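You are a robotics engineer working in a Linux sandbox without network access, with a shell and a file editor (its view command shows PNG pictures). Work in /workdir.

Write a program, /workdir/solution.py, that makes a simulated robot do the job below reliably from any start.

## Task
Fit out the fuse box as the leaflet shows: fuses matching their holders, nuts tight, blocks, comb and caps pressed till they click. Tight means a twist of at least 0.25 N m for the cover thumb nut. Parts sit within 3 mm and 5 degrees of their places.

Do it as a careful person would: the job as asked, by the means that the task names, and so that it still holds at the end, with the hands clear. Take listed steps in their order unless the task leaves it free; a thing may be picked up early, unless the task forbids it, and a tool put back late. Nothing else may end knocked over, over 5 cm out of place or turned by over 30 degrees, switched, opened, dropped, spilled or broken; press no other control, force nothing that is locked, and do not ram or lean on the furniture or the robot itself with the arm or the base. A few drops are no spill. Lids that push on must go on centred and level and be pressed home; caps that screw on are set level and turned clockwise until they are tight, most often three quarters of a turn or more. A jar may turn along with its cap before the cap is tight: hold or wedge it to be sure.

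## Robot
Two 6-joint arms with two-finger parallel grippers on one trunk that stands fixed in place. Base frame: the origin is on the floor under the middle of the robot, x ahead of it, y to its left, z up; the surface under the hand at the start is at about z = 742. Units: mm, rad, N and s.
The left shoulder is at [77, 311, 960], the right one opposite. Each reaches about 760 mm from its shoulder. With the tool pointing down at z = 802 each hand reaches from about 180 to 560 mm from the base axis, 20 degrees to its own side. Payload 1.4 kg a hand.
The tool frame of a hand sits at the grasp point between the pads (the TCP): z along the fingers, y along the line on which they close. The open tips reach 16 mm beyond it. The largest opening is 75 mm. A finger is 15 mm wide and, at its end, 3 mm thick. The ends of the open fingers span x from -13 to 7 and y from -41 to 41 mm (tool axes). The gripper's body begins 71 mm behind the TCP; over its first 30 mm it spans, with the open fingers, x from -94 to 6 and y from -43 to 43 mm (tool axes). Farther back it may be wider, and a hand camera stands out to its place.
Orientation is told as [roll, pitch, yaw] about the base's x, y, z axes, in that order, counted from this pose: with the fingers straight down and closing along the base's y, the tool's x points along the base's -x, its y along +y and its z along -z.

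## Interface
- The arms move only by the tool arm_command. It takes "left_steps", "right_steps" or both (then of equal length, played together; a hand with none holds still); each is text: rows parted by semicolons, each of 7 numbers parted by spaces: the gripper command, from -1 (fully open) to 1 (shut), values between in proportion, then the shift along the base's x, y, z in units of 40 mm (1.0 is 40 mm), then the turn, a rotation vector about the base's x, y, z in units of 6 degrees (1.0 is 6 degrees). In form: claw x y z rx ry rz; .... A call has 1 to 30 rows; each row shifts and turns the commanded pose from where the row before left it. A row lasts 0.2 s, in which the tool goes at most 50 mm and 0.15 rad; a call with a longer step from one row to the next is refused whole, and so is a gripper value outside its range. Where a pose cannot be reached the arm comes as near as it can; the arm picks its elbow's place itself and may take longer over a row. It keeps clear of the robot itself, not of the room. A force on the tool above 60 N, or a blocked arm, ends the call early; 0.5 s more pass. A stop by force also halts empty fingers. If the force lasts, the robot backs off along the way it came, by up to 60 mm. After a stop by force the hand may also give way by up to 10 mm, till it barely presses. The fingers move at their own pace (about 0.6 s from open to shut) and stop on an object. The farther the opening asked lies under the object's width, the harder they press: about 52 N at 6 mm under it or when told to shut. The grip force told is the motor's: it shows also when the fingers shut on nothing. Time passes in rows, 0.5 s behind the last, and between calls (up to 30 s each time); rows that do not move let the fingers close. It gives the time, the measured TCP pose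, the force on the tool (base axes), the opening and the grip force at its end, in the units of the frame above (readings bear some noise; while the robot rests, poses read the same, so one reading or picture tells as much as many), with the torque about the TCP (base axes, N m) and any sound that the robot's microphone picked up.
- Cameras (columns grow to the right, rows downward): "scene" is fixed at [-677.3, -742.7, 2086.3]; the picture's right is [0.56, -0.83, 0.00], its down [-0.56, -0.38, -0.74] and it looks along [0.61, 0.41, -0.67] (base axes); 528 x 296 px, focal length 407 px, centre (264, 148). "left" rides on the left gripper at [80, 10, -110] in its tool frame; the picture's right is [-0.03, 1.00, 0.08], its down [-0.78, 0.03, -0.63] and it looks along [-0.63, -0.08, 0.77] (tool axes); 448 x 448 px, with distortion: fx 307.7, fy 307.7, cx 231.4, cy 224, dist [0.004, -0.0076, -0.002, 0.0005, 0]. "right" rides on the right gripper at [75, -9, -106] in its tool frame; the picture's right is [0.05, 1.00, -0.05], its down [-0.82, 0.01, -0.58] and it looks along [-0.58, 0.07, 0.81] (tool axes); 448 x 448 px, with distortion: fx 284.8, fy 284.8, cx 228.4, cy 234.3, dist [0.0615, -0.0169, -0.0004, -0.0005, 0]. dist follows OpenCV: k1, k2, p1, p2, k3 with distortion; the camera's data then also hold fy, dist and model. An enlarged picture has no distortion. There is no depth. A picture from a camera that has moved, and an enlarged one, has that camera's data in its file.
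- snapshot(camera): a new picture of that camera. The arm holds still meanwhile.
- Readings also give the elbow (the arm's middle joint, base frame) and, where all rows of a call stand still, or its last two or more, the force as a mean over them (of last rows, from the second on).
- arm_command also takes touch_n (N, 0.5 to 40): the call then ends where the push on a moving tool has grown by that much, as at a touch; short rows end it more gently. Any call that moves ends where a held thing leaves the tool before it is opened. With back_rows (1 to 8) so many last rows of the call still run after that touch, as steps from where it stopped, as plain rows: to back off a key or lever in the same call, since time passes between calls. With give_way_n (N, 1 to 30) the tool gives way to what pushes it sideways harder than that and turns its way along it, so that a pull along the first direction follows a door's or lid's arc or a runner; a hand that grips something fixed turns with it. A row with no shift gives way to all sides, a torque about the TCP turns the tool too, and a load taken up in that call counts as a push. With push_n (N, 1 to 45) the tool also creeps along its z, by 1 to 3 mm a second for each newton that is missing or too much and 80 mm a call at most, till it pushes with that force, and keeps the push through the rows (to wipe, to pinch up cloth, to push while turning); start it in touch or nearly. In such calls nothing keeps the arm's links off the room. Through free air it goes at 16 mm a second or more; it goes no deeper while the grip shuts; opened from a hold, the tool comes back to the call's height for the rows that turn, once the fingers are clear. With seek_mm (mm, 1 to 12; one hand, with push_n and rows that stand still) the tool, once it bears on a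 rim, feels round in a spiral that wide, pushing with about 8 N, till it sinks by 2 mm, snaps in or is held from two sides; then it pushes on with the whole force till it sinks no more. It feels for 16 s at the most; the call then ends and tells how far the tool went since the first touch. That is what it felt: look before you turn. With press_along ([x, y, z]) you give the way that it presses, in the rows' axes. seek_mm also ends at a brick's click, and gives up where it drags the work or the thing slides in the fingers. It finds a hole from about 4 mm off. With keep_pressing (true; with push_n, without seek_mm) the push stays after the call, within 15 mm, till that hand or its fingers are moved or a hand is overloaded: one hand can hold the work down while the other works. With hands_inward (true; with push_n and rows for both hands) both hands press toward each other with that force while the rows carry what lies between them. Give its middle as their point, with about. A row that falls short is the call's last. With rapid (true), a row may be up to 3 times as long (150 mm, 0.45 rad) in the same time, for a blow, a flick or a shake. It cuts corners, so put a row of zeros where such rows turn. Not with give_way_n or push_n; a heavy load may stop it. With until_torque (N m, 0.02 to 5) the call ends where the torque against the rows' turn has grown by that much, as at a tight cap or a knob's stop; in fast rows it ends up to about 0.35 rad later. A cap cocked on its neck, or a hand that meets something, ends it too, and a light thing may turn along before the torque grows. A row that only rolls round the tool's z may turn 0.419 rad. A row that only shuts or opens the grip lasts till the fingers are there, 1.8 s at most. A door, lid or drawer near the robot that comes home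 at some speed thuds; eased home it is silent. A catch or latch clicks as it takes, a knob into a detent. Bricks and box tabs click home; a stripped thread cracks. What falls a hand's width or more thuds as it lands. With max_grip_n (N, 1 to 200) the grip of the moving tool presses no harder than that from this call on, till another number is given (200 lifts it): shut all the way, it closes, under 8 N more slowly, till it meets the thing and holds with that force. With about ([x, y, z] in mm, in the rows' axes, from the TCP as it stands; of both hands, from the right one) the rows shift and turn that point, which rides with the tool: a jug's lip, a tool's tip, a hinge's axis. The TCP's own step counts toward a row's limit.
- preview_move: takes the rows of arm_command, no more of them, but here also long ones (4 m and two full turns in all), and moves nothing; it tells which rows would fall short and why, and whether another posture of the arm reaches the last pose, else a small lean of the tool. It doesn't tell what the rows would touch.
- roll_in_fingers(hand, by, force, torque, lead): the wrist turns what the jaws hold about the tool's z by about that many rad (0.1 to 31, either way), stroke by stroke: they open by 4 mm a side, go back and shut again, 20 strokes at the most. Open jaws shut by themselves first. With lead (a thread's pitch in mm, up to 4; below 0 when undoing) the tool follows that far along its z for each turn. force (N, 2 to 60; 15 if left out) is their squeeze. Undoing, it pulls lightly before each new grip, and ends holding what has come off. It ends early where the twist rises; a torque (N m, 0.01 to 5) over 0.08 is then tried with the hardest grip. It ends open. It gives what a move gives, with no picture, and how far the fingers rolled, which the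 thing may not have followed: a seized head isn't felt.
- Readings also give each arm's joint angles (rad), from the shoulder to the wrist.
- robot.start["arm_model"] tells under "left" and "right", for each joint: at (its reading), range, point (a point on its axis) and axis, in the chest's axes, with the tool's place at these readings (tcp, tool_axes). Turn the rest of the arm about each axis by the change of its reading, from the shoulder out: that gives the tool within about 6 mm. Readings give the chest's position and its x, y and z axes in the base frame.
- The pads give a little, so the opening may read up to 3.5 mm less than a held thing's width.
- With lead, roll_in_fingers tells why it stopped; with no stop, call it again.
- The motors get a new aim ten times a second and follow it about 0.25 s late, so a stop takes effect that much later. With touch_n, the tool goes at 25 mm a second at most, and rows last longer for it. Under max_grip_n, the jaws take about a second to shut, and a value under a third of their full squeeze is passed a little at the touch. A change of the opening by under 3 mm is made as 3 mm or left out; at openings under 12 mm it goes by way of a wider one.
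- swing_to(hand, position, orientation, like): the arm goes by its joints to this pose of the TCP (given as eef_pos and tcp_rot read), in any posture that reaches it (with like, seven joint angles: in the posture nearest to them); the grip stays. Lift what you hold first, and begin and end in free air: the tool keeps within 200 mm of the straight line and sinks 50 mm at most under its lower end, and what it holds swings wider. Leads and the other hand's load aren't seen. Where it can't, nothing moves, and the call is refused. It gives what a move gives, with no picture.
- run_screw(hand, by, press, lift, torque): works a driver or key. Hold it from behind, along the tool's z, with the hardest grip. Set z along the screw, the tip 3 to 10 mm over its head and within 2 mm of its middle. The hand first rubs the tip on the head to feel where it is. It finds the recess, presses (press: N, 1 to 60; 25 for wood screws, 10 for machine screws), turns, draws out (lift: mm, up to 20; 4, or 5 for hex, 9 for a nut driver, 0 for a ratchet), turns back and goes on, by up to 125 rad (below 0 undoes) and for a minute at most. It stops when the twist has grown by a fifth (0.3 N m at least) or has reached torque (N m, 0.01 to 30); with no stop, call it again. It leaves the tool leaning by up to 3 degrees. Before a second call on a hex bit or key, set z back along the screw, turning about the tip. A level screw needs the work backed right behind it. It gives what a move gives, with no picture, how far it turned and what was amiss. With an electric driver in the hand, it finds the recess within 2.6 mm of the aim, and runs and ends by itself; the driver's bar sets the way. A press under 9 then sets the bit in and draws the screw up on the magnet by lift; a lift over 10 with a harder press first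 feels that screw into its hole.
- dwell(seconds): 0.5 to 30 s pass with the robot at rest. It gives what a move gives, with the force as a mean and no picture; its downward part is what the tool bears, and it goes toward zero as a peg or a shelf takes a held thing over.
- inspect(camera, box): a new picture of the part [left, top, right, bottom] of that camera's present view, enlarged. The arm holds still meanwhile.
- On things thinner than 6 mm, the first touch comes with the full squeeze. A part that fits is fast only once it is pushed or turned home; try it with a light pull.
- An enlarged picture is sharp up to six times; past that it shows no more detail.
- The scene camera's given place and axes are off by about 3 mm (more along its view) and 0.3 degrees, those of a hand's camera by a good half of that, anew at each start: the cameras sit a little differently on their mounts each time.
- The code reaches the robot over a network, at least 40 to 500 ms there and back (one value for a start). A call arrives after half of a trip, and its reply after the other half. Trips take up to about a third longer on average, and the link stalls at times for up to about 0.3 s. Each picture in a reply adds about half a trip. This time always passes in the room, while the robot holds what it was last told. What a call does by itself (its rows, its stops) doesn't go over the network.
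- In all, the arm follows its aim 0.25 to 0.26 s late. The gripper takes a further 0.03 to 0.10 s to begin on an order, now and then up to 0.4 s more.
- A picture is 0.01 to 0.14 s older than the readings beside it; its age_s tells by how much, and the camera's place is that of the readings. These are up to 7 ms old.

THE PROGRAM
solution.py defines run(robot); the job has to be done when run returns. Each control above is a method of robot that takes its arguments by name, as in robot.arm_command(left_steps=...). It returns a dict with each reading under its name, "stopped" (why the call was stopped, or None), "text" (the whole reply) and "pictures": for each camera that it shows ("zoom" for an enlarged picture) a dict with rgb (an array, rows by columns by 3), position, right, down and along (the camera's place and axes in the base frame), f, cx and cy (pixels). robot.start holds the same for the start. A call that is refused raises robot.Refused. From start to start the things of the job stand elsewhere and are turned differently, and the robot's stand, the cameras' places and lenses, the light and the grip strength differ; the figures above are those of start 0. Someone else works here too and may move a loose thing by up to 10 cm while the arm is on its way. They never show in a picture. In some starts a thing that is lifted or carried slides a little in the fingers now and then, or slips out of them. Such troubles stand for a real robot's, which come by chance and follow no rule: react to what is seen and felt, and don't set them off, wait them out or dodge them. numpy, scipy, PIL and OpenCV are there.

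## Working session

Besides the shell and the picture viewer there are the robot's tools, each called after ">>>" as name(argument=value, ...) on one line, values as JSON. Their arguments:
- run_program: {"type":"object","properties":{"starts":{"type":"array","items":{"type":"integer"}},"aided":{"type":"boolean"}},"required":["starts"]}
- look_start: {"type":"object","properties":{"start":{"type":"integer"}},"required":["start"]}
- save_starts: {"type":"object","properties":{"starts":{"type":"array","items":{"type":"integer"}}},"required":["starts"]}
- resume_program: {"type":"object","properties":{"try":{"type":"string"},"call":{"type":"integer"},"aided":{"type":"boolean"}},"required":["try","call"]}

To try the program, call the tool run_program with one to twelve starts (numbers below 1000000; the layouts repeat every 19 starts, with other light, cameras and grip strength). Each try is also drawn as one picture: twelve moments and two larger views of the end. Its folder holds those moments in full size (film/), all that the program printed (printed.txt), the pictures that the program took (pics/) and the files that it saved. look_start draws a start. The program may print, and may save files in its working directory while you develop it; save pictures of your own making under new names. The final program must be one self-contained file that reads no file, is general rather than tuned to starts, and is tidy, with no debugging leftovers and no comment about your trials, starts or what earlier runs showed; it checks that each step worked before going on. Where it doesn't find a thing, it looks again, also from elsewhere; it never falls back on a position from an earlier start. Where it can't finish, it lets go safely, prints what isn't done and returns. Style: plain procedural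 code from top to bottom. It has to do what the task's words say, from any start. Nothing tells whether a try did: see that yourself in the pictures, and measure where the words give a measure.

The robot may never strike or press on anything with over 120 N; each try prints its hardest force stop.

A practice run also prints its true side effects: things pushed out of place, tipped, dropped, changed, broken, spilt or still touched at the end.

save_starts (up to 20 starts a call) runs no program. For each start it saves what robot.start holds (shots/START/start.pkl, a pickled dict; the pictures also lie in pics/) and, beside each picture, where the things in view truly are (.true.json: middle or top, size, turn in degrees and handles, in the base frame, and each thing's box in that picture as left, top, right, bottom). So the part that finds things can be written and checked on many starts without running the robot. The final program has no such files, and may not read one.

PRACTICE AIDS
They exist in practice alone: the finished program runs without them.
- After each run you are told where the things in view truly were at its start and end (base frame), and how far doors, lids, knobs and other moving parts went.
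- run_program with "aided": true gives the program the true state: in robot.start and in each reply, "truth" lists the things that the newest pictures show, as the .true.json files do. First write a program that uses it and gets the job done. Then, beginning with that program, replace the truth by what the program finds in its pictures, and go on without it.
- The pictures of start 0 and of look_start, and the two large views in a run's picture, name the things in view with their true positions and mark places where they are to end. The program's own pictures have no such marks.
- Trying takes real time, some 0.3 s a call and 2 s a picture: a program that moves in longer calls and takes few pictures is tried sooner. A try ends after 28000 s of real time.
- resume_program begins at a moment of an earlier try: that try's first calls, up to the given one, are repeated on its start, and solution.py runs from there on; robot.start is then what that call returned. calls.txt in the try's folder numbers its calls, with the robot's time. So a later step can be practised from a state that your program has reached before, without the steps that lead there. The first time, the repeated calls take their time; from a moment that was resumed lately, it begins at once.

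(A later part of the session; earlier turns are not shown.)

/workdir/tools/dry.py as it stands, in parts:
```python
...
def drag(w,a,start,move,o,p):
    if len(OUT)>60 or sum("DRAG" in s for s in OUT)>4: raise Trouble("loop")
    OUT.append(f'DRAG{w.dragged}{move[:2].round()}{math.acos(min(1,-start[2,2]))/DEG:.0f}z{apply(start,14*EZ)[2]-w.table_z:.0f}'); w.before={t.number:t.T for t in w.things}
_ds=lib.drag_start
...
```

```bash
cd /workdir && cat src/l_job.py && cat tools/build.py
```

```text
# ---------------------------------------------------------------------------
# The job
# ---------------------------------------------------------------------------
WORK_X = 450


def steps_of(world):
    """The parts in the leaflet's order, each with its seat."""
    def parts(kind):
        return sorted((t for t in world.things if t.kind == kind), key=lambda t: (*world.box.colour, None).index(t.colour))

    slots = (1, 2, 3, 4)
    places = {"isolator": (0,), "holder": slots, "comb": (0,), "cover": (0,), "nut": (-1, 1), "fuse": slots, "cap": slots}
    return [(thing, seat_of(world, thing, place)) for kind in places for thing, place in zip(parts(kind), places[kind])]


def loose_parts(world):
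    """The parts that lie about, the nearest first."""
    return sorted((t for t, _ in steps_of(world) if t.seat is None and t.T is not None), key=lambda t: t.T[0, 3])


def find_lost(world):
    for lost in (t for t in world.things if t.T is None):
        search(world, lost.last_seen)


def next_leg(world, thing, seat):
    """The next leg to the seat if there is a way to it, or else to a handy place: by a sure grip, or failing that by a slanted one."""
    if seat is not None and (thing.kind not in BLOCKS or thing.ends_known or thing.T[2, 2] > 0.5):
        leg = leg_to_seat(world, thing, seat)
        if leg.cost < np.inf:
            return leg
    leg = leg_aside(world, thing, grips_of(thing.kind, thing.size))
    return leg if leg.cost < np.inf else leg_aside(world, thing, slanted_grips(thing))


def draw_nearer(world, thing):
    """Slide a part to where it can be gripped, or as far as a straight move goes that way."""
    maps, outline = surroundings(world, thing), apply(thing.T, outline_points(thing))
    moves = np.array(list(itertools.product(range(-200, 1, 20), range(-200, 201, 20), [0])))
    room = headroom(maps[EASY], outline + 3 * EZ + np.linspace(moves / 12, moves, 12)[:, :, None])
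    moves, straight = moves[room[-1] > 0], (room.min(0) > 0)[room[-1] > 0]
    flat = Record(**{**vars(thing), "T": laid_flat(world, thing, thing.T)})
    to_go = 30 * np.min([grip_costs(world, thing, shift([0 * EX, *moves]) @ flat.T, grips, maps)[1:].min((1, 2), initial=30)
                         for grips in (grips_of(thing.kind, thing.size), slanted_grips(flat))], 0)
    apart = length(moves[:, None] - moves)
    for _ in range(30):
        to_go = np.where(apart < 30, to_go + apart, np.inf).min(1, initial=np.inf)
    costs = np.where(straight & moves.any(1), to_go + 0.5 * length(moves), np.inf)
    for off_centre, move in itertools.product((0, 0.7, -0.7), moves[np.argsort(costs)[:min(20, np.isfinite(costs).sum())]]):
        across = np.cross(unit(move), EZ)
        depth, breadth = ((centre_of(thing) - outline) @ np.transpose([unit(move), across])).max(0)
        middle = np.append(centre_of(thing)[:2], world.table_z + 4) + off_centre * breadth * across
        points = middle - np.outer(spaced(-depth if off_centre else 4, depth + 14, 4), unit(move))
        arm, start = drag_start(world, thing, move, points, 0)
        if arm:
            log(thing, 'DRAG', move, arm.hand, start[:3, 2], apply(start, 14 * EZ) - centre_of(thing))
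            moved = drag(world, arm, start, move + 6 * unit(move), 0, 2 * (np.ptp(outline[:, 2]) < 30))
            thing.T, thing.last_seen = None, centre_of(thing) + moved
            return
    raise Trouble(f"no hand reaches the {name_of(thing)}")


def free_up(world, thing):
    """Take away a part that is in the hand's way, or else slide the thing itself."""
    others = {t.number: t for t in loose_parts(world) if t is not thing}
    leg = next_leg(Record(**{**vars(world), "things": [t for t in world.things if t.number not in others]}), thing, None)
    q = joints_for(leg.arm, leg.start @ leg.grip)[0]
    for other in others.values() if leg.cost < np.inf else ():
        if clearance(leg.arm, q, leg.width + 7, height_maps(0, [(solids_of(other), other.T)])) < 0:
            if next_leg(world, other, None).cost < np.inf:
                return deliver(world, other, None)
    draw_nearer(world, thing)


def deliver(world, thing, seat):
    """Bring a part to its seat or, without one, to a handy place."""
    for legs in range(15):
        checkpoint(world)  # dev
        find_lost(world)
        thing.last_seen = centre_of(thing)
        leg = next_leg(world, thing, seat)
        log(thing, 'LEG', leg.arm.hand, leg.cost, 'table' if leg.end is not None else 'hand' if leg.taken else 'seat', math.acos(min(1, -(leg.start @ leg.grip)[2, 2])) / DEG, leg.width, thing.last_seen[:2])
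        if leg.cost == np.inf:
            free_up(world, thing)
        elif not pick_up(world, thing, leg):
            continue
        elif length(difference(leg.grip, leg.arm.grasp)[:2]) > 12 * DEG:
            put_aside(world, leg.arm)
        elif leg.end is None:
            if leg.taken:
                hand_over(world, leg.arm, leg.taken)
            return mount(world, other_arm(world, leg.arm) if leg.taken else leg.arm, leg.seat)
        else:
            put_down(world, leg.arm, leg.end)
        if seat is None and leg.cost < np.inf:
            return search(world, thing.last_seen)
    raise Trouble(f"the {name_of(thing)} could not be brought to its seat")


def slide_box(world, goal, tolerance):
    """Draw the box nearer by its front wall, or push it back by its board, till it stands level with the goal."""
    box = world.box
    for tries_left in range(6, -1, -1):
        way = apply(inverse(box.T), goal)[1]
        if abs(way) < tolerance:
            return
        points = spaced((0, -51, 28), (0, -33, 28), 4) if way < 0 else spaced((0, -102, 11), (0, -110, 11), 2)
        move = (way + 4 * np.sign(way)) * box.T[:3, 1]
        arm, start = drag_start(world, box, move, apply(box.T, box.size * points), FULL_OPENING)
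        log(box, 'SLIDE', way, arm and (arm.hand, start[:3, 2]))
        if arm is None or not tries_left:
            raise Trouble("the box could not be slid to its place")
        note_box(world, shift(drag(world, arm, start, move, FULL_OPENING, 0)) @ box.T)
        find_box(world)


def make_room(world, home):
    """Draw the box to where the hands reach all its seats, and fetch the parts that it will bar once it is built up."""
    if any(t.seat is not None for t in world.things): return  # dev
    pull = max(home[0, 3] - WORK_X, 0) / home[0, 1]
    half = world.size * np.array([125, 90]) + 12
    world.reserved = [([cuboid(half[0], (-half[1] - pull, half[1]), (0, 100), "black")], home)]
    lane = height_maps(0, world.reserved)[TIGHT]
    find_lost(world)
    for thing in loose_parts(world):
        if pull > 15 and headroom(lane, apply(thing.T, outline_points(thing))) < 0 and apply(inverse(home), centre_of(thing))[1] < 0:
            deliver(world, thing, None)
    slide_box(world, apply(home, -pull * EY), 15)
    built = [(solids_of(thing), world.box.T @ seat) for thing, seat in steps_of(world)]
    for thing in loose_parts(world):
        if pick_costs(world, thing, grips_of(thing.kind, thing.size), built)[1].min() > 4:
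            deliver(world, thing, None)


def fit_part(world, thing, seat):
    """Fit a part; if an earlier try left it at its seat, see first whether that will do."""
    centre = centre_of(thing, world.box.T @ seat)
    if length(thing.last_seen - centre) < 50:
        arm = nearest_arm(world, centre)
        look_from(world, arm, [centre], (-0.6, 0.5 * SIDE[arm.hand], 1), 220, thing)
        if secure(world, arm, thing, seat):
            return
    deliver(world, thing, seat)


def clear_hand(world, arm):
    """Bring a hand up and back from wherever it was stopped, and put down what it still holds."""
    take_in(world, world.robot.dwell(seconds=1))
    if arm.held and arm.gap < 2.5:
        arm.held.T, arm.held = None, None
    if clearance(arm, arm.q, arm.gap, surroundings(world, arm.held), HAND_BALL, load=load_of(arm)) < 5:
        for _ in range(2):
            play(world, arm, [arm.q], 0.3)
        if not arm.held or arm.held.fast:
            let_go(world, arm, 6)
        withdraw(world, arm, 30)
    if arm.held:
        put_aside(world, arm)
    park(world, arm)


def clear_hands(world):
    """The higher hand goes first. Both get a second turn, as one may have been in the other's way."""
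    for arm in 2 * sorted(world.arms, key=lambda arm: (bool(arm.held), -tool_pose(arm)[2, 3])):
        with suppress(Trouble, world.robot.Refused):
            clear_hand(world, arm)
    world.seating = None


def persist(world, step, *arguments):
    """Try a step till it works; after trouble the hands come clear and look at the box anew."""
    for attempt in itertools.count():
        try:
            if attempt:
                clear_hands(world)
                if any(arm.held for arm in world.arms):
                    raise Trouble("a hand is not free")
                find_box(world)
            return step(world, *arguments)
        except (Trouble, ValueError, world.robot.Refused) as trouble:
            if attempt == 9:
                raise
            log_trouble(trouble)
            print("Trying again:", trouble)


def do_job(world):
    home = world.box.T
    home = world.home = getattr(world, "home", home)  # dev
    persist(world, make_room, home)
    for thing, seat in steps_of(world):
        if thing.seat is not None: continue  # dev
        persist(world, fit_part, thing, seat)
    checkpoint(world)  # dev
    persist(world, slide_box, home[:3, 3], 30)


def run(robot):
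    world = new_world(robot)
    try:
        try:
            survey(world, 0)
        except Trouble as trouble:
            log_trouble(trouble)
            print("Looking again:", trouble)
            survey(world, 1)
        checkpoint(world)  # dev
        do_job(world)
        print("The fuse box is fitted out.")
    except (Trouble, ValueError, robot.Refused) as trouble:
        log_trouble(trouble)
        print("Stopped:", trouble)
        print("Not fitted:", ", ".join(name_of(t) for t in world.things if t.kind in STRAIGHT and t.seat is None) or "nothing")
    clear_hands(world)
"""concatenate src/*.py without the dev lines -> final.py"""
import ast,glob,re
text=''.join(open(f).read() for f in sorted(glob.glob('/workdir/src/*.py')))
L=text.split('\n'); drop={k for k,l in enumerate(L) if l.endswith('# dev')}
for n in ast.walk(ast.parse(text)):
    if isinstance(n,ast.Expr) and isinstance(n.value,ast.Call) and getattr(n.value.func,'id','') in ('log','log_reply','log_trouble'): drop|=set(range(n.lineno-1,n.end_lineno))
out='\n'.join(l for k,l in enumerate(L) if k not in drop).rstrip()+'\n'
tree=ast.parse(out); open('/workdir/final.py','w').write(out)
import builtins
g={}; exec(out,g)
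stored={n.id for n in ast.walk(tree) if isinstance(n,ast.Name) and isinstance(n.ctx,ast.Store)}|{n.arg for n in ast.walk(tree) if isinstance(n,ast.arg)}|{n.name for n in ast.walk(tree) if isinstance(n,ast.FunctionDef)}
used={n.id for n in ast.walk(tree) if isinstance(n,ast.Name) and isinstance(n.ctx,ast.Load)}
print('lines',out.count('\n'),'undefined',used-stored-set(g)-set(dir(builtins)),'unused',set(g)-used-{'run','__builtins__','__doc__'},'long',sum(len(l)>130 for l in out.split('\n')))
for f in tree.body:
    if isinstance(f,ast.FunctionDef):
        s={n.id for n in ast.walk(f) if isinstance(n,ast.Name) and isinstance(n.ctx,ast.Store)}|{n.arg for n in ast.walk(f) if isinstance(n,ast.arg)}; u={n.id for n in ast.walk(f) if isinstance(n,ast.Name) and isinstance(n.ctx,ast.Load)}
        if s-u-{'_'}: print('unused local',f.name,s-u-{'_'})
        bad=u-s-set(g)-set(dir(builtins))-{n.name for n in ast.walk(f) if isinstance(n,ast.FunctionDef)}
        if bad: print('undefined in',f.name,bad)
```

```bash
cd /workdir && cat src/j_hands.py
```

```text
# ---------------------------------------------------------------------------
# Picking up, putting down, handing over and dragging
# ---------------------------------------------------------------------------
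IN_HAND_SPREAD = (2, 3, 2, 2, 1, 2)


def way_up(world, arm, T, straight):
    """Poses from T up till the hand is clear. Past the straight part it tips outward, which keeps it within reach."""
    heights = np.array([0, straight, *np.arange(straight + 15, 140, 15)])
    tipping = np.cross(unit((T[:3, 3] - arm_base(arm.hand)) * (1, 1, 0)), EZ)
    poses = pose(rot(tipping, np.maximum(heights - straight, 0) / 450) @ T[:3, :3], T[:3, 3] + np.outer(heights, EZ))
    q, room = joints_for(arm, poses)
    free = clearance(arm, q, max(arm.gap, arm.opening), surroundings(world, arm.held), HAND_BALL, load=load_of(arm)) > 5
    last = np.append(free & (heights > 35), True).argmax()
    return poses[(np.arange(len(poses)) <= last) & ((room > 0.01) | (heights == 0))]


def come_over(world, arm, T, straight=12):
    """Bring the hand over the pose T. Returns the way down, which ends the straight part above it."""
    park(world, other_arm(world, arm))
    way = way_up(world, arm, T, straight)[::-1]
    if len(way) < 2:
        raise Trouble(f"that is out of the {arm.hand} arm's reach")
    travel(world, arm, joints_for(arm, way[0])[0])
    settle(world, arm, way[0], 2)
    return way[:-1]


def withdraw(world, arm, straight=12):
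    way = way_up(world, arm, tool_pose(arm), straight)[1:]
    if len(way):
        steer(world, arm, way, 0.35)


def close_on(world, arm, thing, grip, width):
    set_opening(world, arm, 0, max_grip_n=25 if thing.kind == "fuse" else 200)
    log(thing, 'closed', arm.gap, width, difference(thing.T @ grip, tool_pose(arm)) / (DEG, DEG, DEG, 1, 1, 1))
    if not np.clip((0.7 - abs(tool_pose(arm)[2, 1])) * width, 2, max(width - 4.5, 2)) < arm.gap < width + 2.5:
        thing.ends_known = False
        raise Trouble(f"the fingers closed to {arm.gap:.1f} mm, not on the {name_of(thing)}")
    return nudged(grip, difference(thing.T @ grip, tool_pose(arm)) * (0, 1, 0, 1, 0, 1))


def let_go(world, arm, spare):
    arm.held = None
    set_opening(world, arm, arm.gap + 2 + spare)


def check_grip(world, arm):
    """See how the held thing sits in the fingers; it may have tipped or swung between them."""
    thing, solids, others = arm.held, solids_of(arm.held), bodies_of(world, arm.held)
    look, pads = [close_up(world, arm, corners_at(thing, thing.T), 15)], tool_pose(arm) @ shift(PAD_Z * EZ)
    best = fit_widely(look, solids, thing.T, others, IN_HAND_SPREAD, (6, 3, 1.5, 1), pads)
    for angle, axis in itertools.product((12, -12, 22, -22, 32, -32), (EX, EY)):
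        if best.support < 0.55:
            swung = pads @ spin(axis, angle * DEG) @ inverse(pads) @ thing.T
            fit = fit_edges(look, solids, swung, others, IN_HAND_SPREAD, (6, 3, 1.5, 1), pads)
            best = fit if fit.support > best.support + 0.1 else best
    log(thing, 'in hand', best.support, difference(arm.grasp, inverse(best.T) @ tool_pose(arm)) / (DEG, DEG, DEG, 1, 1, 1), draw=(look, solids, best.T))
    if best.support > 0.5:
        arm.grasp, thing.T = inverse(best.T) @ tool_pose(arm), best.T


def reach_down(world, arm, T):
    """Bring the open fingers to a grip. If that is just over the table, a stretched arm finds the height by touch."""
    if arm.q[2] < STRETCHED and apply(T, gripper_balls(round(arm.gap))[0])[:, 2].min() < world.table_z + 5:
        settle(world, arm, shift(4 * EZ) @ T, 1.2, 4)
        steer(world, arm, [T], 0.1, 1.5)
    else:
        settle(world, arm, T, 0.8, 4)


def pick_up(world, thing, leg):
    """Take the thing from where it lies. Returns False if a last look shows that it lies otherwise than planned."""
    arm, maps, (straight, spare) = leg.arm, surroundings(world), way_out(world, thing)
    arm.opening = min(leg.width + 35, FULL_OPENING)
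    thing.grips_tried.append(leg.grip)
    way = come_over(world, arm, leg.start @ leg.grip, straight)
    examine(world, arm, thing, leg.start)
    if thing.T is None or length(difference(leg.start, thing.T) * (60, 60, 60, 1, 1, 1)) > 8:
        return False
    q, way = joints_for(arm, thing.T @ leg.grip)[0], thing.T @ inverse(leg.start) @ way
    spare = max([spare] + [s for s in (12, 20) if clearance(arm, q, leg.width + s, maps, EASY) > 0])
    set_opening(world, arm, leg.width + spare)
    steer(world, arm, way)
    settle(world, arm, way[-1], 1.2)
    if q[2] < STRETCHED + 0.3:
        look = [close_up(world, arm, corners_at(thing, thing.T), 15)]
        fit = fit_widely(look, solids_of(thing), thing.T, bodies_of(world, thing), (0.5, 0.5, 1, 4, 4, 3), (6, 3, 1.5, 1))
        log(thing, 'again', q[2], fit.support, centre_of(thing, fit.T) - centre_of(thing), draw=(look, solids_of(thing), fit.T))
        thing.T = fit.T if fit.support > 0.4 else thing.T
    reach_down(world, arm, thing.T @ leg.grip)
    arm.rest = rests_of(world, thing)[0]
    arm.grasp, arm.held = close_on(world, arm, thing, leg.grip, leg.width), thing
    withdraw(world, arm, straight)
    check_grip(world, arm)
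    return True


def put_down(world, arm, place):
    thing = arm.held
    come_over(world, arm, place @ arm.grasp)
    check_grip(world, arm)
    T = place @ arm.grasp
    steer(world, arm, way_up(world, arm, T, 12)[:0:-1])
    settle(world, arm, shift(5 * EZ) @ T, 1.2)
    steer(world, arm, [shift(-2 * EZ) @ T], 0.1)
    let_go(world, arm, 10)
    thing.T = laid_flat(world, thing, thing.T)
    withdraw(world, arm)
    set_opening(world, arm, arm.gap + 25)
    examine(world, arm, thing, thing.T)
    if thing.T is not None and thing.kind in BLOCKS and not thing.ends_known:
        confirm(world, thing, thing.T)


def put_aside(world, arm):
    """Put down what the hand holds, however it holds it: in a way that it can rest or, failing that, as it hangs.
    It is let go as low over the table as the fingers allow."""
    thing, k, maps = arm.held, HANDS.index(arm.hand), surroundings(world, arm.held, world.reserved)
    solids, grip = solids_of(thing), grip_table([(arm.grasp, arm.gap, 0)])
    resting = [arm.rest, *resting_poses(thing.kind, solids)]
    for rise in (0, 6, 14):
        places, puts = stations(world, thing, shift(rise * EZ) @ resting, grip, maps, HANDY_PLACES)
        if puts[:, k].min() < np.inf:
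            return put_down(world, arm, places[puts[:, k].argmin()])
    spot = np.array(free_spots(world, thing, maps, HANDY_PLACES)[k])
    outward = (spot - arm_base(arm.hand)) * (1, 1, 0)
    tool = pose(rot(np.cross(unit(outward), EZ), max(length(outward) - 400, 0) / 300) @ TOOL_DOWN, spot)
    lowest = apply(tool, [*load_of(arm), *gripper_balls(FULL_OPENING)[0]])[:, 2].min()
    put_down(world, arm, shift((world.table_z + 3 - lowest) * EZ) @ tool @ inverse(arm.grasp))


def hand_over(world, giver, leg):
    thing, taker = giver.held, other_arm(world, giver)
    travel(world, giver, joints_for(giver, leg.start @ giver.grasp)[0])
    check_grip(world, giver)
    taker.opening = leg.width + 14
    travel(world, taker, joints_for(taker, thing.T @ leg.grip @ shift(-40 * EZ))[0])
    looks = [close_up(world, arm, apply(thing.T, corners_of(solids_of(thing)))) for arm in (taker, giver)]
    fit = fit_edges(looks, solids_of(thing), thing.T, [], [3] * 6, (6, 3, 2))
    log(thing, 'offered', fit.support, difference(thing.T, fit.T) / (DEG, DEG, DEG, 1, 1, 1), draw=(looks, solids_of(thing), fit.T))
    thing.T = fit_edges(looks[:1], solids_of(thing), fit.T, [], [0.7] * 6, (2, 1)).T
    offset = inverse(tool_pose(giver)) @ thing.T
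    giver.grasp = inverse(offset)
    for back, tolerance in ((18, 1.2), (0, 0.7)):
        settle(world, taker, thing.T @ leg.grip @ shift(-back * EZ), tolerance)
    taker.grasp = close_on(world, taker, thing, leg.grip, leg.width)
    taker.held, taker.rest = thing, np.eye(4)
    let_go(world, giver, 8)
    steer(world, giver, tool_pose(giver) @ shift(np.outer((-15, -30, -45), EZ)))
    park(world, giver)
    check_grip(world, taker)


def drag_start(world, thing, move, points, opening):
    """An arm and its pose to slide the thing from: the fingertips hook behind it, as near to one of the points as they can."""
    step = 180 if opening else 15
    turns = np.array(list(itertools.product(range(0, 360, step), range(0, 71, 5), range(0, 360, step)))) * DEG
    frames = spin(EZ, math.atan2(move[1], move[0])) @ pose(Rotation.from_euler("ZYZ", turns).as_matrix() @ TOOL_DOWN)
    before, after, best = surroundings(world), surroundings(world, thing), (np.inf, None, None)
    alone = height_maps(0, [(solids_of(thing), thing.T)])[TIGHT]
    for point, arm in itertools.product(points, world.arms):
        T = shift(point) @ frames @ shift(-14 * EZ)
        T = T[arm_joints(arm.hand, T)[1] > -0.05]
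        tips = apply(T, gripper_balls(opening)[0])
        rise = np.maximum(0.1 - headroom(before[TIGHT], tips), 0)
        hook = np.max([0.1 - headroom(alone, tips + far * unit(move)) for far in (4, 8, 12, 16)], 0) - rise
        if (hook > 3).any():
            T = shift(spaced(0 * move, move, 10)[:, None] + np.outer(rise[hook > 3], EZ)) @ T[hook > 3]
            q, room = joints_for(arm, T)
            free = (clearance(arm, q[0], opening, before) > -1) & (clearance(arm, q, opening, after).min(0) > 0)
            costs = np.where(free, strain(room.min(0)) + 3 * T[0, :, 2, 2] + 0.3 * rise[hook > 3], np.inf)
            if costs.min() < best[0]:
                best = costs.min(), arm, T[0, costs.argmin()]
    return best[1:]


def drag(world, arm, start, move, opening, push):
    """Lead the fingertips along a move in steps, with a level force that grows for as long as they fall behind.
    It ends early if they ride up, before they can slip off under that force. Returns the part of the move that was made."""
    arm.opening, way, force, goal = opening, unit(move), -push * EZ, start
    steer(world, arm, come_over(world, arm, start))
    settle(world, arm, shift(4 * EZ) @ start, 1.2, 4)
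    steer(world, arm, [start], 0.1, push)
    for _ in range(int(length(move) / 12) + 12):
        done, behind = (apply(a, PAD_Z * EZ) - apply(b, PAD_Z * EZ) for a, b in ((tool_pose(arm), start), (goal, tool_pose(arm))))
        force = np.maximum(force + 0.2 * behind * (1, 1, not push), (-np.inf, -np.inf, -4))
        log(None, 'dragged', done, force, arm.force)
        if done @ way > length(move) - 3 or done[2] > 8 or length(force) > 20:
            break
        goal = shift(min(done @ way + 12, length(move)) * way) @ start
        play(world, arm, [joints_for(arm, goal)[0] + arm.bias + spring_leads(arm, goal)[0] @ force], 0.2)
    steer(world, arm, [shift(3 * EZ - 3 * way) @ tool_pose(arm)])
    withdraw(world, arm)
    return max(done @ way - 6, 0) * way
```

```bash
cd /workdir && cat src/i_plan.py
```

```text
# ---------------------------------------------------------------------------
# Planning: which hand takes a part, by which grip, and where it is put down or handed over on the way
# ---------------------------------------------------------------------------
BLOCK_Z = 24.5
HANDY_PLACES, REGRIP_PLACES = ((360, 380), (360, -380), (500, 480), (500, -480)), ((330, 0), (380, 300), (380, -300))
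# How far a part goes straight down onto its seat, and how far the hand may lean there (degrees)
STRAIGHT = {"isolator": 21, "holder": 21, "comb": 12, "cover": 21, "nut": 18, "fuse": 28, "cap": 18}
MOST_LEAN = {"isolator": 32, "holder": 32, "comb": 42, "cover": 52, "nut": 42, "fuse": 52, "cap": 42}


def seat_of(world, thing, place):
    """The pose in the box's frame of a part in this slot (from the isolator's, which is 0) or on this side."""
    x = SLOT_EDGES[place:place + 2].mean() if thing.kind != "nut" else STUD_X * place
    return shift(world.size * np.array({
        "comb": (4.1, TERMINAL_Y, BLOCK_Z + SHOULDER_Z - 8.6), "cover": (0, 0, RIM_Z), "nut": (x, 0, RIM_Z + COVER_Z),
        "fuse": (x, 0, BLOCK_Z + SHOULDER_Z), "cap": (x, 0, BLOCK_Z + NOSE_Z)}.get(thing.kind, (x, 0, BLOCK_Z))))


def grip_table(rows):
    return Record(T=np.reshape([row[0] for row in rows], (-1, 4, 4)), width=np.array([row[1] for row in rows]),
                  cost=np.array([row[2] for row in rows]))


def pinch_poses(point, axis):
    """The tool's poses all round that close along this axis with the pads on this point."""
    z = rot(axis, np.arange(0, 360, 5) * DEG) @ np.roll(axis, 1)
    return np.concatenate([pose(np.stack([np.cross(y, z), y + 0 * z, z], -1), point - PAD_Z * z) for y in (axis, -axis)])


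def low_poses(point, axis, up):
    """Pinches of a thin thing that touches the table at this point: however they lean, the fingers end just over the table."""
    T = pinch_poses(point, axis)
    T = T[T[:, :3, 2] @ up < -0.7]
    return shift(np.outer(1.8 - ((apply(T, gripper_balls(0)[0]) - point) @ up).min(1), up)) @ T


def bar_grips(size):
    """Grips on the bar of a comb that lies on its side, with one finger midway between two pins."""
    grips = []
    for x, up in itertools.product((np.mean(COMB_PINS[:2]), np.mean(COMB_PINS[3:])), (EY, -EY)):
        for T in low_poses(size * ((x, 0, 11.55) - 5 * up), EZ, up):
            T = shift(spaced(-8 * EX, 8 * EX, 0.5)) @ T
            across, _, along = apply(inverse(T), size * np.outer(COMB_PINS, EX)).T
            room = np.max([along - 16, across - 7, 0.62 * (finger_back(along) - across)], 0).min(0) - 2 * size
            if room.max() > 1.5:
                grips.append((T[room.argmax()], 5.9 * size, 1 + 12 / room.max() ** 2))
    return grips


def top_grips(size):
    """Grips on the very top of a fuse that stands at the edge of the reach, where the camera all but meets the table."""
    turns = itertools.product((0, 5, 10), range(-64, -56), range(-20, 21, 5))
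    return [(pose(Rotation.from_euler("ZYZ", turn, degrees=True).as_matrix() @ TOOL_DOWN, 36.5 * size * EZ) @ shift(-PAD_Z * EZ),
             10 * size, 3 + turn[2] ** 2 / 20) for turn in turns]


@functools.lru_cache(None)
def grips_of(kind, size):
    """The ways to hold a kind of thing: the tool's pose in the thing's frame, the width held, and a cost.
    Only those that cost less than 1 serve for seating it."""
    half = 17.8 if kind == "isolator" else 10.8
    pinches = {
        "cover": [((x, -45.85, 40), EY, 14.9, abs(x) / 50) for x in (0, -25, 25)]
                 + [((x, 0, 27), EX, 39.2, 12) for x in (-82.4, 82.4)] + [((0, 42.45, 27), EY, 39.2, 6)],
        "comb": [((0, y, 21.5), EX, 24, abs(y) / 3) for y in (0, -3.5, 3.5)] + [((0, 0, 22.5), EY, 9.6, 0)],
        "fuse": [((x, 0, 33), EY, 10, abs(x) / 7) for x in (0, -3.5, 3.5)],
        "cap": [((0, 0, 14), EY, 18.8, 0)] + [((x, 0, z), EY, 18.8, 1) for x in (-2, 2) for z in (7, 16)],
        "nut": [((0, 0, z), EY, 24.6, cost) for z, cost in ((11, 0), (13.5, 1), (2.5, 1))],
    }.get(kind, [((x, 0, 44), EY, 44, abs(x) / 20) for x in (0, -4, 4)]
          + [((0, y, z), EX, 2 * half, 1) for y, z in ((0, 40), (-30, 18), (30, 18))]
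          + [((0, y, 14.9), EZ, SHOULDER_Z, 1) for y in (-35, 35)])
    grips = [(T, size * width, cost) for point, axis, width, cost in pinches for T in pinch_poses(size * np.array(point), axis)]
    if kind == "fuse":
        grips += [(T, 10 * size, 1) for T in low_poses(size * np.array([5, 0, 31]), EY, -EX)] + top_grips(size)
    return grip_table(grips + (bar_grips(size) if kind == "comb" else []))


def alike_poses(thing, T):
    """Groups of poses that a round thing's symmetry makes the same as T; those in a group differ only in heading."""
    if thing.kind not in ROUND:
        return [T[None]]
    end_over_end = shift(2 * middle_of(solids_of(thing)) * EZ) @ spin(EY, math.pi)
    if abs(T[2, 2]) > 0.5:
        return [T @ spin(EZ, np.arange(0, 360, 15) * DEG)]
    return [T[None], (T @ end_over_end)[None]][:1 + (thing.kind == "fuse")]


def slanted_grips(thing):
    """Grips with one finger lower than the other, which need a wider opening. They take a thing that is propped up
    or lies too far off for other grips, but serve only to bring it to a better place."""
    grips, found = grips_of(thing.kind, thing.size), []
    if np.abs(thing.T[2, :3]).max() < math.cos(7 * DEG):
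        widths = grips.width + 5 * np.round(8 * np.abs((thing.T @ grips.T)[:, 2, 1]))
        return Record(T=grips.T, width=np.minimum(widths, FULL_OPENING - 7), cost=grips.cost + 5)
    levels = corners_at(thing, thing.T)[:, 2]
    for T, width in zip(thing.T @ grips.T, grips.width):
        for slant in np.array([-35, -25, -15, 15, 25, 35]) * DEG if T[2, 2] < -0.55 else ():
            slanted = T @ shift(14 * EZ) @ spin(EX, slant) @ shift(-14 * EZ)
            across = round(width + 0.5 * np.ptp(levels) * abs(slant))
            lower, upper = np.sort(apply(slanted, gripper_balls(across + 7)[0][:12])[:, 2].reshape(2, -1).min(1))
            if 1.3 + (across + 7 + width) / 2 * abs(slanted[2, 1]) < 0.65 * np.ptp(levels):
                slanted[2, 3] += max(levels.min() + 1.3 - lower, levels.max() - np.clip(0.45 * np.ptp(levels), 9, 17) - upper)
                found.append((inverse(thing.T) @ slanted, across, 3 + 8 * abs(slant)))
    return grip_table(found)


def grip_costs(world, thing, poses, grips, maps, straight=12, spare=7):
    """What each grip of each arm costs (endless if it can't be had) at poses that differ only in heading and place."""
    costs = np.full((len(poses), 2, len(grips.T)), np.inf)
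    alone = height_maps(world.table_z, [] if any(arm.held for arm in world.arms) else [(solids_of(thing), poses[0])])
    lean = np.arccos(-(poses[0] @ grips.T)[:, 2, 2].clip(-1, 1))
    for (k, arm), width in itertools.product(enumerate(world.arms), np.unique(grips.width[lean < 70 * DEG])):
        which = np.flatnonzero((lean < 70 * DEG) & (grips.width == width))
        tips, body = (apply(poses[0] @ grips.T[which], balls) for balls in hand_balls(arm, width + 7))
        which = which[(headroom(alone[TIGHT], tips) > 0) & (headroom(alone[HAND_BALL], body) > 0)]
        rows, columns = np.nonzero(arm_joints(arm.hand, poses[:, None] @ grips.T[which])[1] > -0.1)
        if len(rows):
            q, room = joints_for(arm, poses[rows] @ grips.T[which[columns]])
            room = np.minimum(room, arm_joints(arm.hand, shift(straight * EZ) @ arm_chain(arm.hand, q)[0])[1])
            cost = strain(room) + 30 * np.maximum(STRETCHED - q[:, 2], 0) ** 2
            cramped = (clearance(arm, q, width + 12, maps, EASY) < 1) & (cost < np.inf)
            if cramped.any():
                cost[cramped] += np.where(clearance(arm, q[cramped], width + spare, maps) < 0, np.inf, 0.5)
            pads = apply(poses[rows] @ grips.T[which[columns]], gripper_balls(round(width - 3))[0])
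            cost += headroom(maps[EASY], pads) < -0.5
            costs[rows, k, which[columns]] = np.where(headroom(maps[TIGHT], pads) < -0.5, np.inf, cost)
    return costs + 0.8 * lean ** 2 + 0.3 * grips.cost


def seat_costs(world, thing, seat):
    """The poses on a seat, and the costs of the grips there."""
    poses, grips = alike_poses(thing, world.box.T @ seat)[0], grips_of(thing.kind, thing.size)
    costs = grip_costs(world, thing, poses, grips, surroundings(world, thing), STRAIGHT[thing.kind] + 5, 3)
    lean = np.arccos(-grips.T[:, 2, 2].clip(-1, 1)) / (MOST_LEAN[thing.kind] * DEG)
    return poses, costs + np.where((lean < 1) & (grips.cost < 1), 1.5 * lean ** 2, np.inf)


def free_spots(world, thing, maps, wishes):
    """For each wished place, a spot on the table near it that has room for the thing and the fingers."""
    room = 10 * ndimage.distance_transform_edt(maps[HAND_BALL][::10, ::10] < 10 * (world.table_z + HAND_BALL + 2))
    room -= length(np.ptp(corners_of(solids_of(thing))[:, :2], axis=0)) / 2
    places = MAP_CORNER + 10 * np.stack(np.indices(room.shape)[::-1], -1)
    scores = [np.where(room > 0, np.minimum(room, 45), -1e4) - 0.2 * length(places - wish) for wish in wishes]
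    return [(*places.reshape(-1, 2)[score.argmax()], world.table_z) for score in scores]


def rests_of(world, thing, may_turn=True):
    """How the thing can be put down: as it lies or, with a sure grip, nearer to upright.
    Caps and nuts are too low for a full quarter turn, so they are let go a little tilted."""
    solids, rests = solids_of(thing), [shift(-np.append(centre_of(thing)[:2], world.table_z)) @ laid_flat(world, thing, thing.T)]
    for rest in resting_poses(thing.kind, solids) if may_turn else ():
        if rest[2, 2] > rests[0][2, 2] + 0.5:
            rests += [set_on_level(solids, spin(EY, tilt * DEG) @ rest) for tilt in ((-10, 10) if thing.kind in ("cap", "nut") else (0,))]
    return rests


def stations(world, thing, rests, grips, maps, wishes):
    """Poses in which the thing can be put down near these places, and the costs of the grips there."""
    places = shift(free_spots(world, thing, maps, wishes))[:, None] @ spin(EZ, np.arange(0, 360, 20) * DEG)
    groups = [places.reshape(-1, 4, 4) @ rest for rest in rests]
    poses, costs = np.concatenate(groups), np.concatenate([grip_costs(world, thing, g, grips, maps, 25) for g in groups])
    return poses, costs + 0.02 * np.maximum(poses[:, 0, 3, None, None] - 420, 0)


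def handovers(world, grips, to_go):
    """For each grip of each arm: the cost onward if the other hand takes the thing over, in what pose and by which grip."""
    turns = np.array(list(itertools.product(range(0, 360, 20), (-35, 0, 35), range(-90, 91, 30)))) * DEG
    poses = pose(Rotation.from_euler("ZYX", turns).as_matrix(), (380, 0, world.table_z + 190))
    T = poses[:, None] @ grips.T
    efforts = [np.where((T[..., 2, 2] < -0.25) & (SIDE[hand] * apply(T, WRIST_IN_TOOL)[..., 1] > 70),
                        strain(arm_joints(hand, np.stack([T, T @ shift(-50 * EZ)]))[1].min(0) - 0.15), np.inf) for hand in HANDS]
    costs, meetings = np.full(to_go.shape, np.inf), {}
    for k, (giver, taker) in enumerate((world.arms, world.arms[::-1])):
        for taken in np.argsort(to_go[1 - k])[:min(12, np.isfinite(to_go[1 - k]).sum())]:
            clouds = [cKDTree(apply(grips.T[taken], balls)) for balls in hand_balls(taker, grips.width[taken] + 14)]
            both = efforts[k] + efforts[1 - k][:, taken, None] + to_go[1 - k, taken] + 2
            for given in np.flatnonzero(both.min(0) < costs[k]):
                room = min(cloud.query(apply(grips.T[given], balls))[0].min() - radius - other_radius
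                           for balls, radius in zip(hand_balls(giver, grips.width[given] + 10), (2, HAND_BALL))
                           for cloud, other_radius in zip(clouds, (2, HAND_BALL)))
                if room > 1 and both[:, given].min() + 6 / room < costs[k, given]:
                    costs[k, given] = both[:, given].min() + 6 / room
                    meetings[k, given] = poses[both[:, given].argmin()], taken
    return costs, meetings


def way_out(world, thing):
    """How far a part must come straight up from where it is, and how little wider than it the fingers may open."""
    return (12, 7) if on_table(world, thing, thing.T) else (STRAIGHT[thing.kind] + 5, 4)


def pick_costs(world, thing, grips, also=()):
    """The poses that the thing may be taken to have, and the costs of the grips; those like earlier ones cost more."""
    maps, groups = surroundings(world, thing, also), alike_poses(thing, thing.T)
    costs = np.concatenate([grip_costs(world, thing, g, grips, maps, *way_out(world, thing)) for g in groups])
    for tried in thing.grips_tried:
        costs += 0.5 * ((grips.T[:, :3, :3] * tried[:3, :3]).sum((1, 2)) > 2.9)
    return np.concatenate(groups), costs


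def best_leg(world, grips, starts, picks, to_go):
    """The start of the cheapest way: its pose, arm and grip."""
    start, k, grip = np.unravel_index((picks + to_go).argmin(), picks.shape)
    return Record(start=starts[start], arm=world.arms[k], index=(k, grip), grip=grips.T[grip], width=grips.width[grip],
                  cost=(picks + to_go).min(), end=None, taken=None)


def leg_to_seat(world, thing, seat):
    """The next leg of a part's way: to its seat, to the other hand, or to a place on the table to be gripped anew."""
    grips = grips_of(thing.kind, thing.size)
    (starts, picks), (seats, mounts) = pick_costs(world, thing, grips), seat_costs(world, thing, seat)
    finish = mounts.min(0)
    leg = best_leg(world, grips, starts, picks, finish)
    if leg.cost > 2.5 + picks.min():
        places, puts = stations(world, thing, rests_of(world, thing), grips, surroundings(world, thing), REGRIP_PLACES)
        handed, meetings = handovers(world, grips, finish) if thing.kind == "comb" else (finish, {})
        to_go = np.minimum(finish, handed)
        for _ in range(4):
            by_table = puts + (puts + to_go).min((1, 2), keepdims=True) + 1.5
            to_go = np.minimum(to_go, by_table.min(0))
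        leg = best_leg(world, grips, starts, picks, to_go)
        if to_go[leg.index] < min(finish[leg.index], handed[leg.index]):
            leg.end = places[by_table[(..., *leg.index)].argmin()]
        elif to_go[leg.index] < finish[leg.index]:
            meeting, taken = meetings[leg.index]
            leg.taken = Record(start=meeting, grip=grips.T[taken], width=grips.width[taken])
            leg.index = 1 - leg.index[0], taken
    leg.seat = inverse(world.box.T) @ seats[mounts[(..., *leg.index)].argmin()]
    return leg


def leg_aside(world, thing, grips):
    """A leg to a handy place on the table. There the thing should stand upright, or else lie with its top towards the robot."""
    starts, picks = pick_costs(world, thing, grips)
    rests = rests_of(world, thing, grips is grips_of(thing.kind, thing.size))
    places, puts = stations(world, thing, rests, grips, surroundings(world, thing, world.reserved), HANDY_PLACES)
    away, _, upward = places[:, :3, 2].T[..., None, None]
    puts += (upward < 0.5) * (2 + (thing.kind in BLOCKS) * (1 + away + len(thing.grips_tried)))
    leg = best_leg(world, grips, starts, picks, puts.min(0))
    leg.end = places[puts[(..., *leg.index)].argmin()]
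    return leg
```

```bash
cd /workdir && sed -i 's/for legs in range(15):/for _ in range(15):/' src/l_job.py && sed -i 's/w.before={t.number:t.T for t in w.things}$/w.before={t.number:t.T for t in w.things}; return move/' tools/dry.py && time python3 tools/dry.py $(cat v/cks3.txt) 2>&1 | cut -c1-260
```

```text
228 [545. -49.] 30 DRAGbox[545. -49.][-99.   6.]10z29 comL46s!60 iso:e89/5 com:(5.3) DRAGbox[446. -43.][103.  -6.]25z11
229 [534.  79.] 29 DRAGbox[534.  79.][-88.   0.]5z30 comL38s com:(6.0) nut:e89/35 cap:!!the box could not be slid to its place
230 [512. 121.] 22 DRAGbox[512. 121.][-66.  -4.]5z28 com:e80/40 com:(7.2) DRAGbox[446. 117.][70.  4.]25z11
231 [598. 126.] 31 DRAGbox[598. 126.][-152.  -18.]15z29 DRAGyhol[665. 607.][-66. -22.]50z16 covR15!68 capR54s!74 com:(4.9) capR50!68 cap:!!the box could not be slid to its place
232 [580. -37.] 26 DRAGbox[580. -37.][-134.   25.]20z27 DRAGyhol[765. 249.][-26.   0.]55z19 bhol:e87/5 rhol:e87/10 ghol:e88/15 yhol:e89/20 com:(5.6) rfusR59!69 DRAGbox[446. -11.][138. -26.]25z11
233 [601.  21.] 31 DRAGbox[601.  21.][-155.    4.]25z28 bfusL61!58 DRAGcom[783. 378.][-64.  85.]60z12 comL46s!52 com:(5.5) yfus:e85/5 DRAGbox[446.  25.][159.  -4.]25z11
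234 [552.  41.] 31 DRAGbox[552.  41.][-106.  -10.]15z28 nutR52s com:(5.3) DRAGbox[446.  31.][110.  10.]25z11
236 [533.  -6.] 31 DRAGbox[533.  -6.][-87.  28.]15z26 isoL47s rfusL50!58 com:(5.5) nut:e84/25 DRAGbox[446.  22.][ 91. -29.]20z10
240 [534. -19.] 29 DRAGbox[534. -19.][-88.  -4.]10z29 capR54s!73 capR50!48 com:(5.5) cap:!!the box could not be slid to its place
282 [507. 101.] 27 DRAGbox[507. 101.][-61. -14.]5z27 com:e78/40 com:(7.4) DRAGbox[446.  87.][65. 15.]25z11
245 [ 571. -102.] 31 DRAGbox[ 571. -102.][-125.   29.]10z26 DRAGghol[760. 429.][-106.  -42.]65z26 DRAGcom[761. 200.][-45.  23.]50z9 com:(5.5) gfus:e79/15 DRAGbox[446. -73.][128. -30.]20z10
256 [583.  22.] 32 DRAGbox[583.  22.][-137.   -1.]20z29 DRAGnut[741. -78.][-85. -43.]60z19 comL46s!54 com:(5.5) cap:e81/5 cap:(2.7) cap:!!the box could not be slid to its place
273 [496. -46.] 26 DRAGbox[496. -46.][-49.  23.]5z26 comL51s rhol:e87/10 ghol:e88/15 yhol:e89/20 com:(5.7) DRAGbox[446. -23.][ 53. -25.]5z10
276 [498. -43.] 24 DRAGbox[498. -43.][-52.  -2.]5z26 comL42s iso:e89/5 com:(5.0) DRAGbox[446. -45.][56.  2.]20z10
277 [513. -12.] 30 DRAGbox[513. -12.][-67.  -6.]10z26 comL15s yholL52s com:(4.9) DRAGbox[446. -18.][71.  6.]20z10
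279 [510.  63.] 28 DRAGbox[510.  63.][-64.   2.]5z27 comL46s com:(5.8) DRAGbox[446.  65.][68. -2.]25z11
280 [512. -36.] 26 DRAGbox[512. -36.][-66.   4.]5z28 comL47s com:(5.3) gfus:e89/10 DRAGbox[446. -32.][70. -4.]25z11
281 [524.  27.] 26 DRAGbox[524.  27.][-78.   7.]10z28 comR42s bfusL50!56 yhol:e89/10 com:(4.9) nut:e84/30 DRAGbox[446.  34.][82. -7.]25z11
246 [553. -97.] 27 DRAGbox[553. -97.][-107.    2.]10z27 iso:e89/15 rhol:e84/25 com:(4.8) DRAGbox[446. -94.][111.  -3.]20z11
real	2m23.024s
user	4m25.700s
sys	0m8.577s
```

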